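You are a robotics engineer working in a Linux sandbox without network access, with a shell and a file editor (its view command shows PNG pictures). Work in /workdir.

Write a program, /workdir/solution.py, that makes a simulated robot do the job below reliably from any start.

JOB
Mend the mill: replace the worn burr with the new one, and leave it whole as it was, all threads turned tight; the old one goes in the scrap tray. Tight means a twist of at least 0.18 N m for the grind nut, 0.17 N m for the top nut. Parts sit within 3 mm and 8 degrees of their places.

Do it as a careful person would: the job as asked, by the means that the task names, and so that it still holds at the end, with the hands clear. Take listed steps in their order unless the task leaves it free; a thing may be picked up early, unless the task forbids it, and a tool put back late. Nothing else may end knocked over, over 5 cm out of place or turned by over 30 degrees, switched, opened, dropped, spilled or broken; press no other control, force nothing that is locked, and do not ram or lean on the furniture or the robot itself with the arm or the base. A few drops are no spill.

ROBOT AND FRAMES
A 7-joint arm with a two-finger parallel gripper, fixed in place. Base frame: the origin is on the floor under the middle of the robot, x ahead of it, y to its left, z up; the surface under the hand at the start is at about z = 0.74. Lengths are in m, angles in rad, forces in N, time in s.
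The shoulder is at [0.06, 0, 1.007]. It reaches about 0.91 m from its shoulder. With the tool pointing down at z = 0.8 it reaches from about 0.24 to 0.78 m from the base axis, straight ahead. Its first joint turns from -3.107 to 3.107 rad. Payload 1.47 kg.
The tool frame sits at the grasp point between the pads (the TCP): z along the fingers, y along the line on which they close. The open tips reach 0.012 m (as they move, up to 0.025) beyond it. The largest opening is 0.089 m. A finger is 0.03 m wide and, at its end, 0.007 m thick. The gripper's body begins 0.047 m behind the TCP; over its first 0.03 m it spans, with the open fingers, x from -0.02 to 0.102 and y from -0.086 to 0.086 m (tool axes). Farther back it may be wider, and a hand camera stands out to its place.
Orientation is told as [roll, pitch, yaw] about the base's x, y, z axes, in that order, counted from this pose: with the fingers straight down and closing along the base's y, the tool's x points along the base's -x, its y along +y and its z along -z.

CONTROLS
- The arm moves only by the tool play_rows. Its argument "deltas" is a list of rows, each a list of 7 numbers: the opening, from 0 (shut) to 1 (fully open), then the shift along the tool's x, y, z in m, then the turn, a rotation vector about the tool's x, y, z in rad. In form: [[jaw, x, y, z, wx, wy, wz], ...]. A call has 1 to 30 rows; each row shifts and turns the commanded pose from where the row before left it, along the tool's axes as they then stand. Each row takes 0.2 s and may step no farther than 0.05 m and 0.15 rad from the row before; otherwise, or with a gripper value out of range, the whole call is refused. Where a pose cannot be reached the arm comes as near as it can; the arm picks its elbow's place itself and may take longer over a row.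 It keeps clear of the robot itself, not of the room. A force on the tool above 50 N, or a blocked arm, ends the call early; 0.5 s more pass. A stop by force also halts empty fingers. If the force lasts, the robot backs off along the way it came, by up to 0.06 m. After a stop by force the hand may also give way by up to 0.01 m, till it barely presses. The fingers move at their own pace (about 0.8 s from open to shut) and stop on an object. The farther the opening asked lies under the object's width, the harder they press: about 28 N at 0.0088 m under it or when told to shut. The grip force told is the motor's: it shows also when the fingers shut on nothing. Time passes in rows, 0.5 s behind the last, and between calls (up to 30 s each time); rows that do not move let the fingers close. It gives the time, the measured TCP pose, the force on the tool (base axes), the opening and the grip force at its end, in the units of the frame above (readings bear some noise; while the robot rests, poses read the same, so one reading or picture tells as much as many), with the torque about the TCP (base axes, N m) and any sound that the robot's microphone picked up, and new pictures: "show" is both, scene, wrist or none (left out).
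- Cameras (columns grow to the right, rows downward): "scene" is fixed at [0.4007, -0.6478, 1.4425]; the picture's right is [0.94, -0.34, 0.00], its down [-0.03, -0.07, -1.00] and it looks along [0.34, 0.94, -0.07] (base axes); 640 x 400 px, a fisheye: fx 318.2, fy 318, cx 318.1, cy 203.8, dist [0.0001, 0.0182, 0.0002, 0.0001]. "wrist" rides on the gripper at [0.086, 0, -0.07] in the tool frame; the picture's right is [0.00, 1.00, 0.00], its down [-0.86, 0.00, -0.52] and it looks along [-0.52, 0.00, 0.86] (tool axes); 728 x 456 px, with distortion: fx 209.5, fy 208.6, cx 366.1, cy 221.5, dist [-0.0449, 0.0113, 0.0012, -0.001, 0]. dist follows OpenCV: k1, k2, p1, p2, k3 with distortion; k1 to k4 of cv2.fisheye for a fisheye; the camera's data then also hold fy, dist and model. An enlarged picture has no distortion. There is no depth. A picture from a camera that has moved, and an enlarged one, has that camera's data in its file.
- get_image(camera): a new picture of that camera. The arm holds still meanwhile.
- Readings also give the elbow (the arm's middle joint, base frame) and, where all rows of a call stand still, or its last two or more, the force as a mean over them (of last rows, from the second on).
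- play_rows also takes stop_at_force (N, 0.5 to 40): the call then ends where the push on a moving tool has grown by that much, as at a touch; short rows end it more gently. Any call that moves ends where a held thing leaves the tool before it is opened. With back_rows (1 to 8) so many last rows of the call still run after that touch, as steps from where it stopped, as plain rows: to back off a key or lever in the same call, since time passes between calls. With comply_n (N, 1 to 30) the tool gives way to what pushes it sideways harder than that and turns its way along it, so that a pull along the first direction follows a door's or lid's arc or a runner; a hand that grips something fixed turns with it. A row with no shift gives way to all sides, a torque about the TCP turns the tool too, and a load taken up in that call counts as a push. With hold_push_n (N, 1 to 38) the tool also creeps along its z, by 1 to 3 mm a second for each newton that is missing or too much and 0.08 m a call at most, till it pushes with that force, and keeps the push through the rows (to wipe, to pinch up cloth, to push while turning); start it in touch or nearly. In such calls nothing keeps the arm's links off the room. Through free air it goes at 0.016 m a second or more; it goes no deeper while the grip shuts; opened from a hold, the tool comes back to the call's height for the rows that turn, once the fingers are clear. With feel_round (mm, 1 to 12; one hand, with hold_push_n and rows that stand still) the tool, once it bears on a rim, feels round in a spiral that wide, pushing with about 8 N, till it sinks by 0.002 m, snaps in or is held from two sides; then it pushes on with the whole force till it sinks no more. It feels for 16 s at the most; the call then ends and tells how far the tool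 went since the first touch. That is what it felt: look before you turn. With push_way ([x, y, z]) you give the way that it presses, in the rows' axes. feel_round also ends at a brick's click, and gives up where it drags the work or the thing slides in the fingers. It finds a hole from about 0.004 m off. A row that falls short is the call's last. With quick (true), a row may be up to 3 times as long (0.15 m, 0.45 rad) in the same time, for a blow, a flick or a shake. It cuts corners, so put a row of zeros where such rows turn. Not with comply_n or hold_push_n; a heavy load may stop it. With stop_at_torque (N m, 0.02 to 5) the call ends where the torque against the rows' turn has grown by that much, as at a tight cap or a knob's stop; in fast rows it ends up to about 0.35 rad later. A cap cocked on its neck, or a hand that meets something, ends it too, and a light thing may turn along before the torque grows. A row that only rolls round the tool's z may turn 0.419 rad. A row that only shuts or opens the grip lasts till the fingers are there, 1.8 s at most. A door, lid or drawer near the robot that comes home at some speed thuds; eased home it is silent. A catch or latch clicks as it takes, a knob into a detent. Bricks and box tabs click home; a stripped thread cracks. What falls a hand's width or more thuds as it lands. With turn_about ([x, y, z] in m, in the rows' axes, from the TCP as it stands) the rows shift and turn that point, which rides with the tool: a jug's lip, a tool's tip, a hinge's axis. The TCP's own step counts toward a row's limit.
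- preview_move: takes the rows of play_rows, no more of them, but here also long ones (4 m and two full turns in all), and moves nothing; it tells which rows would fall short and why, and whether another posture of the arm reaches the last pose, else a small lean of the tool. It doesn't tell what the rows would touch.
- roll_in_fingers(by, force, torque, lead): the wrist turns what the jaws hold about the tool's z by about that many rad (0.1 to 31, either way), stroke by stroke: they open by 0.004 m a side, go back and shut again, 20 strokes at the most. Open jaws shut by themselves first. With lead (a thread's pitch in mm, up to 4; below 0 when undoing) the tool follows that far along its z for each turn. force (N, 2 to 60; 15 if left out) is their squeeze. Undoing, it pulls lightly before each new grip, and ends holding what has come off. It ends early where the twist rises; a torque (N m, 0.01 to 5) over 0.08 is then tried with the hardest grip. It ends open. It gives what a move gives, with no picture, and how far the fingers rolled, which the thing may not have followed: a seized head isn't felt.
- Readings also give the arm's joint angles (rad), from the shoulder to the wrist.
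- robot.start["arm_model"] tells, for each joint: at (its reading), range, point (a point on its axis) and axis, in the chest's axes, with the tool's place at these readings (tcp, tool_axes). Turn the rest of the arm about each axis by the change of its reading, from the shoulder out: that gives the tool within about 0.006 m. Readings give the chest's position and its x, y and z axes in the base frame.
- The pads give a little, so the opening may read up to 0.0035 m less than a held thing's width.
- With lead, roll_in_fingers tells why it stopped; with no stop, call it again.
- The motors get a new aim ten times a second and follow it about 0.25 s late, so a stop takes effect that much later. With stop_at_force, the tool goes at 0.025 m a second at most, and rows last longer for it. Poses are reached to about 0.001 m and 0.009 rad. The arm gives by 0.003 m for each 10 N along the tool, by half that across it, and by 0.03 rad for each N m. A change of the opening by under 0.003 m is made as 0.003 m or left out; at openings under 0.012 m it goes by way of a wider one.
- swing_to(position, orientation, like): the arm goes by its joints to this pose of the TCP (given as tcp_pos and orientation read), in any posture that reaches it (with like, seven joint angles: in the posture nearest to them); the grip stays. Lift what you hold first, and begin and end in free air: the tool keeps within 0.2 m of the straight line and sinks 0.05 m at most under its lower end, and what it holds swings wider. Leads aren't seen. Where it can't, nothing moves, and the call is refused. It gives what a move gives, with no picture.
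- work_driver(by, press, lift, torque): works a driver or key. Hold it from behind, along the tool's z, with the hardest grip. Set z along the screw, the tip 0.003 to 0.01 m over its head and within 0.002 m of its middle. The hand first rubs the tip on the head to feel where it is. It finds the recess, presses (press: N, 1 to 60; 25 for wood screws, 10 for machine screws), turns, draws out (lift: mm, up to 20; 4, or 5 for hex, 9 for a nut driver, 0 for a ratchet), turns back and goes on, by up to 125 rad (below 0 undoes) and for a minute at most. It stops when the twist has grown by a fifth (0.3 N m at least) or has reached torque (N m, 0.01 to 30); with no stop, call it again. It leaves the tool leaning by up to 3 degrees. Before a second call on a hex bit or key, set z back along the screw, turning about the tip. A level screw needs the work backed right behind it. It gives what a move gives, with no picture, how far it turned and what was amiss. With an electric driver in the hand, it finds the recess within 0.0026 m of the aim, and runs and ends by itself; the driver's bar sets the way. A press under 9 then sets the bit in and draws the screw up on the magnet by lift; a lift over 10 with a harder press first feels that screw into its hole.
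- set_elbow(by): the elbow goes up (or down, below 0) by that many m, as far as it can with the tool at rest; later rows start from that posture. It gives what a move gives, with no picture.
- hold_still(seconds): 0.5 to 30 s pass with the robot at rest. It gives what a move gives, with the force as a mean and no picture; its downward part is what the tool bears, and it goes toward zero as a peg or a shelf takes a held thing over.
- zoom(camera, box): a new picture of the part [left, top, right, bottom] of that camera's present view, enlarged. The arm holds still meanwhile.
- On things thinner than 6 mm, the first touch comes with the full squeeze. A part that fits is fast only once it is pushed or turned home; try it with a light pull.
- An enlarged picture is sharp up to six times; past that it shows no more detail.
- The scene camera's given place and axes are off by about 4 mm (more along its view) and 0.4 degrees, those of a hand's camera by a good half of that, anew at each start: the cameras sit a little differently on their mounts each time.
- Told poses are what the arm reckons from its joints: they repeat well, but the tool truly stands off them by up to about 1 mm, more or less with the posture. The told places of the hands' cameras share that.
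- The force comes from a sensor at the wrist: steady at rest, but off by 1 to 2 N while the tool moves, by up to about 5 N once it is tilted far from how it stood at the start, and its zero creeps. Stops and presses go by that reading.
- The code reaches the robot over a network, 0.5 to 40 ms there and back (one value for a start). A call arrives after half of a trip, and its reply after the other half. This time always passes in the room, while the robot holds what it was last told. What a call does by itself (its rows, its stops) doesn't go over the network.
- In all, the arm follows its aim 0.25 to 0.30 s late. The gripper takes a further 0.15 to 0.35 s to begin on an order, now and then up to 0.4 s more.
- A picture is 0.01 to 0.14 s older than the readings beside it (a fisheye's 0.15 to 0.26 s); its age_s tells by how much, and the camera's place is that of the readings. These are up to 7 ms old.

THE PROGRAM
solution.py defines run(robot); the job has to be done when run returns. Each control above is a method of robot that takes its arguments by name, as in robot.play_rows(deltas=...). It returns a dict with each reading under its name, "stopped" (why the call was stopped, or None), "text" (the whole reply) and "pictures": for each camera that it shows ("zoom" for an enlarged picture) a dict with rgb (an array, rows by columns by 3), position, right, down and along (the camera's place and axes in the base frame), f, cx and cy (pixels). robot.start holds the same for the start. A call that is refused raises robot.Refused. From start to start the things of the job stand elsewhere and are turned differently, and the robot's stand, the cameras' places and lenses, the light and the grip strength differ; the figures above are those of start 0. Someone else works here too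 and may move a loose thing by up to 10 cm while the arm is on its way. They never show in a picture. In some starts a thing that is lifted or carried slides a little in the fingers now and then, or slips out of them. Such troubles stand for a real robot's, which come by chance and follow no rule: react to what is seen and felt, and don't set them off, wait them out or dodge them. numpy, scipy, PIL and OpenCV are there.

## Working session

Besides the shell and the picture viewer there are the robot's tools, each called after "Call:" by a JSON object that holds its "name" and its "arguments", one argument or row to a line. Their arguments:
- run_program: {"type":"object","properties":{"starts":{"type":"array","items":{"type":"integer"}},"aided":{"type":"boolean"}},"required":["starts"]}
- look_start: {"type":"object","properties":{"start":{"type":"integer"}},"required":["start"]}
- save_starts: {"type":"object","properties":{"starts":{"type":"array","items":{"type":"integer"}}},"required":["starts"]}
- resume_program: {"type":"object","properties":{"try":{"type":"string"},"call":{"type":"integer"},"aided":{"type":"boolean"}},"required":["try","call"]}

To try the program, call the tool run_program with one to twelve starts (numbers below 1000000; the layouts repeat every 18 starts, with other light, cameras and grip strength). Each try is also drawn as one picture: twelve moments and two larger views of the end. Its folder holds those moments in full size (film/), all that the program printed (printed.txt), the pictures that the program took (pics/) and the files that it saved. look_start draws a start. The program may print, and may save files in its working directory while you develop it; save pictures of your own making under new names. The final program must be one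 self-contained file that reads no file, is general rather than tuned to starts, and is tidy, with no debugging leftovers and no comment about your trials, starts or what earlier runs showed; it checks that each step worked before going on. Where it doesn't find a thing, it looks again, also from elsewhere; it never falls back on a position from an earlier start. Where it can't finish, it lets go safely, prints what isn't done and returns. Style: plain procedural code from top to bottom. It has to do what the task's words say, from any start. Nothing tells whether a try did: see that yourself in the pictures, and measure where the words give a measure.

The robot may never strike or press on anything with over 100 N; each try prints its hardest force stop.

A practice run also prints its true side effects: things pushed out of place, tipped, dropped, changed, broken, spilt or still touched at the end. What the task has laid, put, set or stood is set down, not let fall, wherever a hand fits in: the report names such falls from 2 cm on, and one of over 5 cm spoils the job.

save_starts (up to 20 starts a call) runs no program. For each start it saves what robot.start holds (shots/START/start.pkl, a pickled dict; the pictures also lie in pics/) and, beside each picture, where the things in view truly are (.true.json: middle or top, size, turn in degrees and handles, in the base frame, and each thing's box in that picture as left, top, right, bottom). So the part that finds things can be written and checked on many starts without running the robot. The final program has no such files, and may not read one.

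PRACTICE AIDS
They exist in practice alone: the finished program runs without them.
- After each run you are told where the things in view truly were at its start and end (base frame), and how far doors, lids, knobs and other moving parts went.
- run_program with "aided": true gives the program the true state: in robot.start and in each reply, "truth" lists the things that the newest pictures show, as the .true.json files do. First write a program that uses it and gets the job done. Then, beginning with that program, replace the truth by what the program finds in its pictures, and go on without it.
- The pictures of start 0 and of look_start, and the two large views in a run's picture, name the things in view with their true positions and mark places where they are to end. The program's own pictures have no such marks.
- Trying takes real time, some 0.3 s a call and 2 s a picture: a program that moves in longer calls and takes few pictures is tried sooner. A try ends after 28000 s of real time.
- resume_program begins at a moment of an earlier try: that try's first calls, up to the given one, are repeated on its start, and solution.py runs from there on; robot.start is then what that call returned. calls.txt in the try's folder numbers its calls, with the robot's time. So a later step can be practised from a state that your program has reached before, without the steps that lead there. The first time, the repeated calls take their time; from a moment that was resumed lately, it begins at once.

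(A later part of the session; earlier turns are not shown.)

Call:
{"name": "run_program", "arguments": {
  "starts": [312,313,314,315,316,317]
}}

```text
start 312: the program ran to its end; ended at 960 s after 653 calls; force stops 0; side effects: none; picture: runs/034_start312/film.png
truly, at the start (base frame, m): new burr middle [0.404, 0.027, 0.757], turned -36.0 degrees; bearing bridge middle [0.635, -0.02, 0.874], turned -90.0 degrees; mill crank middle [0.66, -0.056, 0.917], turned -55.0 degrees; grind nut middle [0.635, -0.02, 0.889], turned -90.0 degrees; top nut middle [0.635, -0.02, 0.92], turned -90.0 degrees; worn burr middle [0.635, -0.02, 0.848], turned -90.0 degrees; mill scrap top [0.665, -0.28, 0.744], turned -90.0 degrees
truly, at the end (base frame, m): new burr middle [0.635, -0.02, 0.848], turned -38.0 degrees; bearing bridge middle [0.636, -0.02, 0.874], turned -90.0 degrees; mill crank middle [0.658, -0.057, 0.916], turned -58.0 degrees; grind nut middle [0.635, -0.02, 0.889], turned 74.0 degrees; top nut middle [0.635, -0.02, 0.92], turned 8.0 degrees; worn burr middle [0.663, -0.277, 0.761], turned -25.0 degrees; mill scrap top [0.666, -0.28, 0.744], turned -90.0 degrees; hand coffee mill middle [0.635, -0.02, 0.831], turned -90.0 degrees; coffee mill drawer middle [0.624, -0.02, 0.77], slid to 0.0 (shut 0.0, open 0.06); scrap tray middle [0.666, -0.28, 0.752], turned -90.0 degrees
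truly, parts that move: coffee mill drawer slides from 0 (shut) to 60 (open) mm: 0 at the start, 0 to 0 on the way, 0 at the end
The mill is mended.

start 313: the program ran to its end; ended at 992 s after 694 calls; force stops 0; side effects: none; picture: runs/034_start313/film.png
truly, at the start (base frame, m): new burr middle [0.783, 0.003, 0.757], turned 65.0 degrees; bearing bridge middle [0.635, 0.03, 0.874], turned -90.0 degrees; mill crank middle [0.66, -0.006, 0.917], turned -55.0 degrees; grind nut middle [0.635, 0.03, 0.889], turned -90.0 degrees; top nut middle [0.635, 0.03, 0.92], turned -90.0 degrees; worn burr middle [0.635, 0.03, 0.848], turned -90.0 degrees; mill scrap top [0.665, -0.23, 0.744], turned -90.0 degrees; hand coffee mill middle [0.635, 0.03, 0.831], turned -90.0 degrees
truly, at the end (base frame, m): new burr middle [0.635, 0.029, 0.848], turned 66.0 degrees; bearing bridge middle [0.636, 0.03, 0.874], turned -90.0 degrees; mill crank middle [0.661, -0.006, 0.916], turned -55.0 degrees; grind nut middle [0.635, 0.03, 0.889], turned 74.0 degrees; top nut middle [0.635, 0.03, 0.92], turned -2.0 degrees; worn burr middle [0.666, -0.233, 0.761], turned 159.0 degrees; mill scrap top [0.665, -0.23, 0.744], turned -90.0 degrees; hand coffee mill middle [0.635, 0.03, 0.831], turned -90.0 degrees; coffee mill drawer middle [0.624, 0.03, 0.77], slid to 0.0 (shut 0.0, open 0.06); scrap tray middle [0.665, -0.23, 0.752], turned -90.0 degrees; leaflet middle [0.801, 0.376, 0.873], turned -91.0 degrees
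truly, parts that move: coffee mill drawer slides from 0 (shut) to 60 (open) mm: 0 at the start, 0 to 0 on the way, 0 at the end
The mill is mended.

start 314: the program ran to its end; ended at 898 s after 632 calls; force stops 0; side effects: none; picture: runs/034_start314/film.png
truly, at the start (base frame, m): new burr middle [0.65, 0.171, 0.757], turned 149.0 degrees; bearing bridge middle [0.635, 0.03, 0.874], turned -90.0 degrees; mill crank middle [0.66, -0.006, 0.917], turned -55.0 degrees; grind nut middle [0.635, 0.03, 0.889], turned -90.0 degrees; top nut middle [0.635, 0.03, 0.92], turned -90.0 degrees; worn burr middle [0.635, 0.03, 0.848], turned -90.0 degrees; mill scrap top [0.665, -0.23, 0.744], turned -90.0 degrees
truly, at the end (base frame, m): new burr middle [0.635, 0.03, 0.848], turned 77.0 degrees; bearing bridge middle [0.635, 0.03, 0.874], turned -90.0 degrees; mill crank middle [0.658, -0.007, 0.916], turned -58.0 degrees; grind nut middle [0.635, 0.03, 0.889], turned 71.0 degrees; top nut middle [0.635, 0.03, 0.92], turned 27.0 degrees; worn burr middle [0.667, -0.233, 0.761], turned 154.0 degrees; mill scrap top [0.665, -0.23, 0.744], turned -90.0 degrees; hand coffee mill middle [0.635, 0.03, 0.831], turned -90.0 degrees; coffee mill drawer middle [0.624, 0.03, 0.77], slid to 0.0 (shut 0.0, open 0.06); scrap tray middle [0.665, -0.23, 0.752], turned -90.0 degrees
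truly, parts that move: coffee mill drawer slides from 0 (shut) to 60 (open) mm: 0 at the start, 0 to 0 on the way, 0 at the end
the top nut slipped out of the fingers; looking for it
The mill is mended.

start 315: the program ran to its end; ended at 950 s after 659 calls; force stops 0; side effects: none; picture: runs/034_start315/film.png
truly, at the start (base frame, m): new burr middle [0.501, 0.177, 0.757], turned 118.0 degrees; bearing bridge middle [0.635, 0.03, 0.874], turned -90.0 degrees; mill crank middle [0.66, -0.006, 0.917], turned -55.0 degrees; grind nut middle [0.635, 0.03, 0.889], turned -90.0 degrees; top nut middle [0.635, 0.03, 0.92], turned -90.0 degrees; worn burr middle [0.635, 0.03, 0.848], turned -90.0 degrees; mill scrap top [0.665, -0.23, 0.744], turned -90.0 degrees
truly, at the end (base frame, m): new burr middle [0.635, 0.03, 0.848], turned 107.0 degrees; bearing bridge middle [0.635, 0.029, 0.874], turned -90.0 degrees; mill crank middle [0.658, -0.007, 0.916], turned -58.0 degrees; grind nut middle [0.635, 0.03, 0.889], turned 80.0 degrees; top nut middle [0.635, 0.03, 0.92], turned 22.0 degrees; worn burr middle [0.663, -0.23, 0.761], turned 159.0 degrees; mill scrap top [0.665, -0.23, 0.744], turned -90.0 degrees; hand coffee mill middle [0.635, 0.03, 0.831], turned -90.0 degrees; coffee mill drawer middle [0.624, 0.03, 0.77], slid to 0.0 (shut 0.0, open 0.06); scrap tray middle [0.665, -0.23, 0.752], turned -90.0 degrees; leaflet middle [0.9, 0.292, 0.873], turned -95.0 degrees
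truly, parts that move: coffee mill drawer slides from 0 (shut) to 60 (open) mm: 0 at the start, 0 to 0 on the way, 0 at the end
The mill is mended.

start 316: the program ran to its end; ended at 900 s after 622 calls; force stops 0; side effects: none; picture: runs/034_start316/film.png
truly, at the start (base frame, m): new burr middle [0.574, -0.398, 0.757], turned 21.0 degrees; bearing bridge middle [0.47, -0.498, 0.874], turned -135.0 degrees; mill crank middle [0.463, -0.542, 0.917], turned -100.0 degrees; grind nut middle [0.47, -0.498, 0.889], turned -135.0 degrees; top nut middle [0.47, -0.498, 0.92], turned -135.0 degrees; worn burr middle [0.47, -0.498, 0.848], turned -135.0 degrees; mill scrap top [0.308, -0.703, 0.744], turned -135.0 degrees
truly, at the end (base frame, m): new burr middle [0.471, -0.499, 0.848], turned -59.0 degrees; bearing bridge middle [0.47, -0.498, 0.874], turned -135.0 degrees; mill crank middle [0.46, -0.541, 0.916], turned -103.0 degrees; grind nut middle [0.47, -0.498, 0.889], turned 39.0 degrees; top nut middle [0.47, -0.498, 0.92], turned -28.0 degrees; worn burr middle [0.308, -0.703, 0.761], turned -70.0 degrees; mill scrap top [0.308, -0.704, 0.744], turned -135.0 degrees; hand coffee mill middle [0.47, -0.498, 0.831], turned -135.0 degrees; scrap tray middle [0.308, -0.704, 0.752], turned -135.0 degrees; leaflet middle [0.874, -0.465, 0.873], turned -134.0 degrees
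truly, parts that move: coffee mill drawer slides from 0 (shut) to 60 (open) mm: 0 at the start, 0 to 0 on the way, 0 at the end
The mill is mended.

start 317: the program ran to its end; ended at 923 s after 622 calls; force stops 0; side effects: none; picture: runs/034_start317/film.png
truly, at the start (base frame, m): new burr middle [0.607, 0.095, 0.757], turned 145.0 degrees; bearing bridge middle [0.685, -0.02, 0.874], turned -90.0 degrees; mill crank middle [0.71, -0.056, 0.917], turned -55.0 degrees; grind nut middle [0.685, -0.02, 0.889], turned -90.0 degrees; top nut middle [0.685, -0.02, 0.92], turned -90.0 degrees; worn burr middle [0.685, -0.02, 0.848], turned -90.0 degrees; mill scrap top [0.715, -0.28, 0.744], turned -90.0 degrees
truly, at the end (base frame, m): new burr middle [0.685, -0.02, 0.848], turned 24.0 degrees; bearing bridge middle [0.685, -0.021, 0.874], turned -90.0 degrees; mill crank middle [0.708, -0.057, 0.916], turned -58.0 degrees; grind nut middle [0.685, -0.02, 0.889], turned 56.0 degrees; top nut middle [0.685, -0.02, 0.92], turned 14.0 degrees; worn burr middle [0.715, -0.281, 0.761], turned -23.0 degrees; mill scrap top [0.715, -0.28, 0.744], turned -90.0 degrees; hand coffee mill middle [0.685, -0.02, 0.831], turned -90.0 degrees; coffee mill drawer middle [0.674, -0.02, 0.77], slid to 0.0 (shut 0.0, open 0.06); scrap tray middle [0.715, -0.28, 0.752], turned -90.0 degrees
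truly, parts that move: coffee mill drawer slides from 0 (shut) to 60 (open) mm: 0 at the start, 0 to 0 on the way, 0 at the end
The mill is mended.
```

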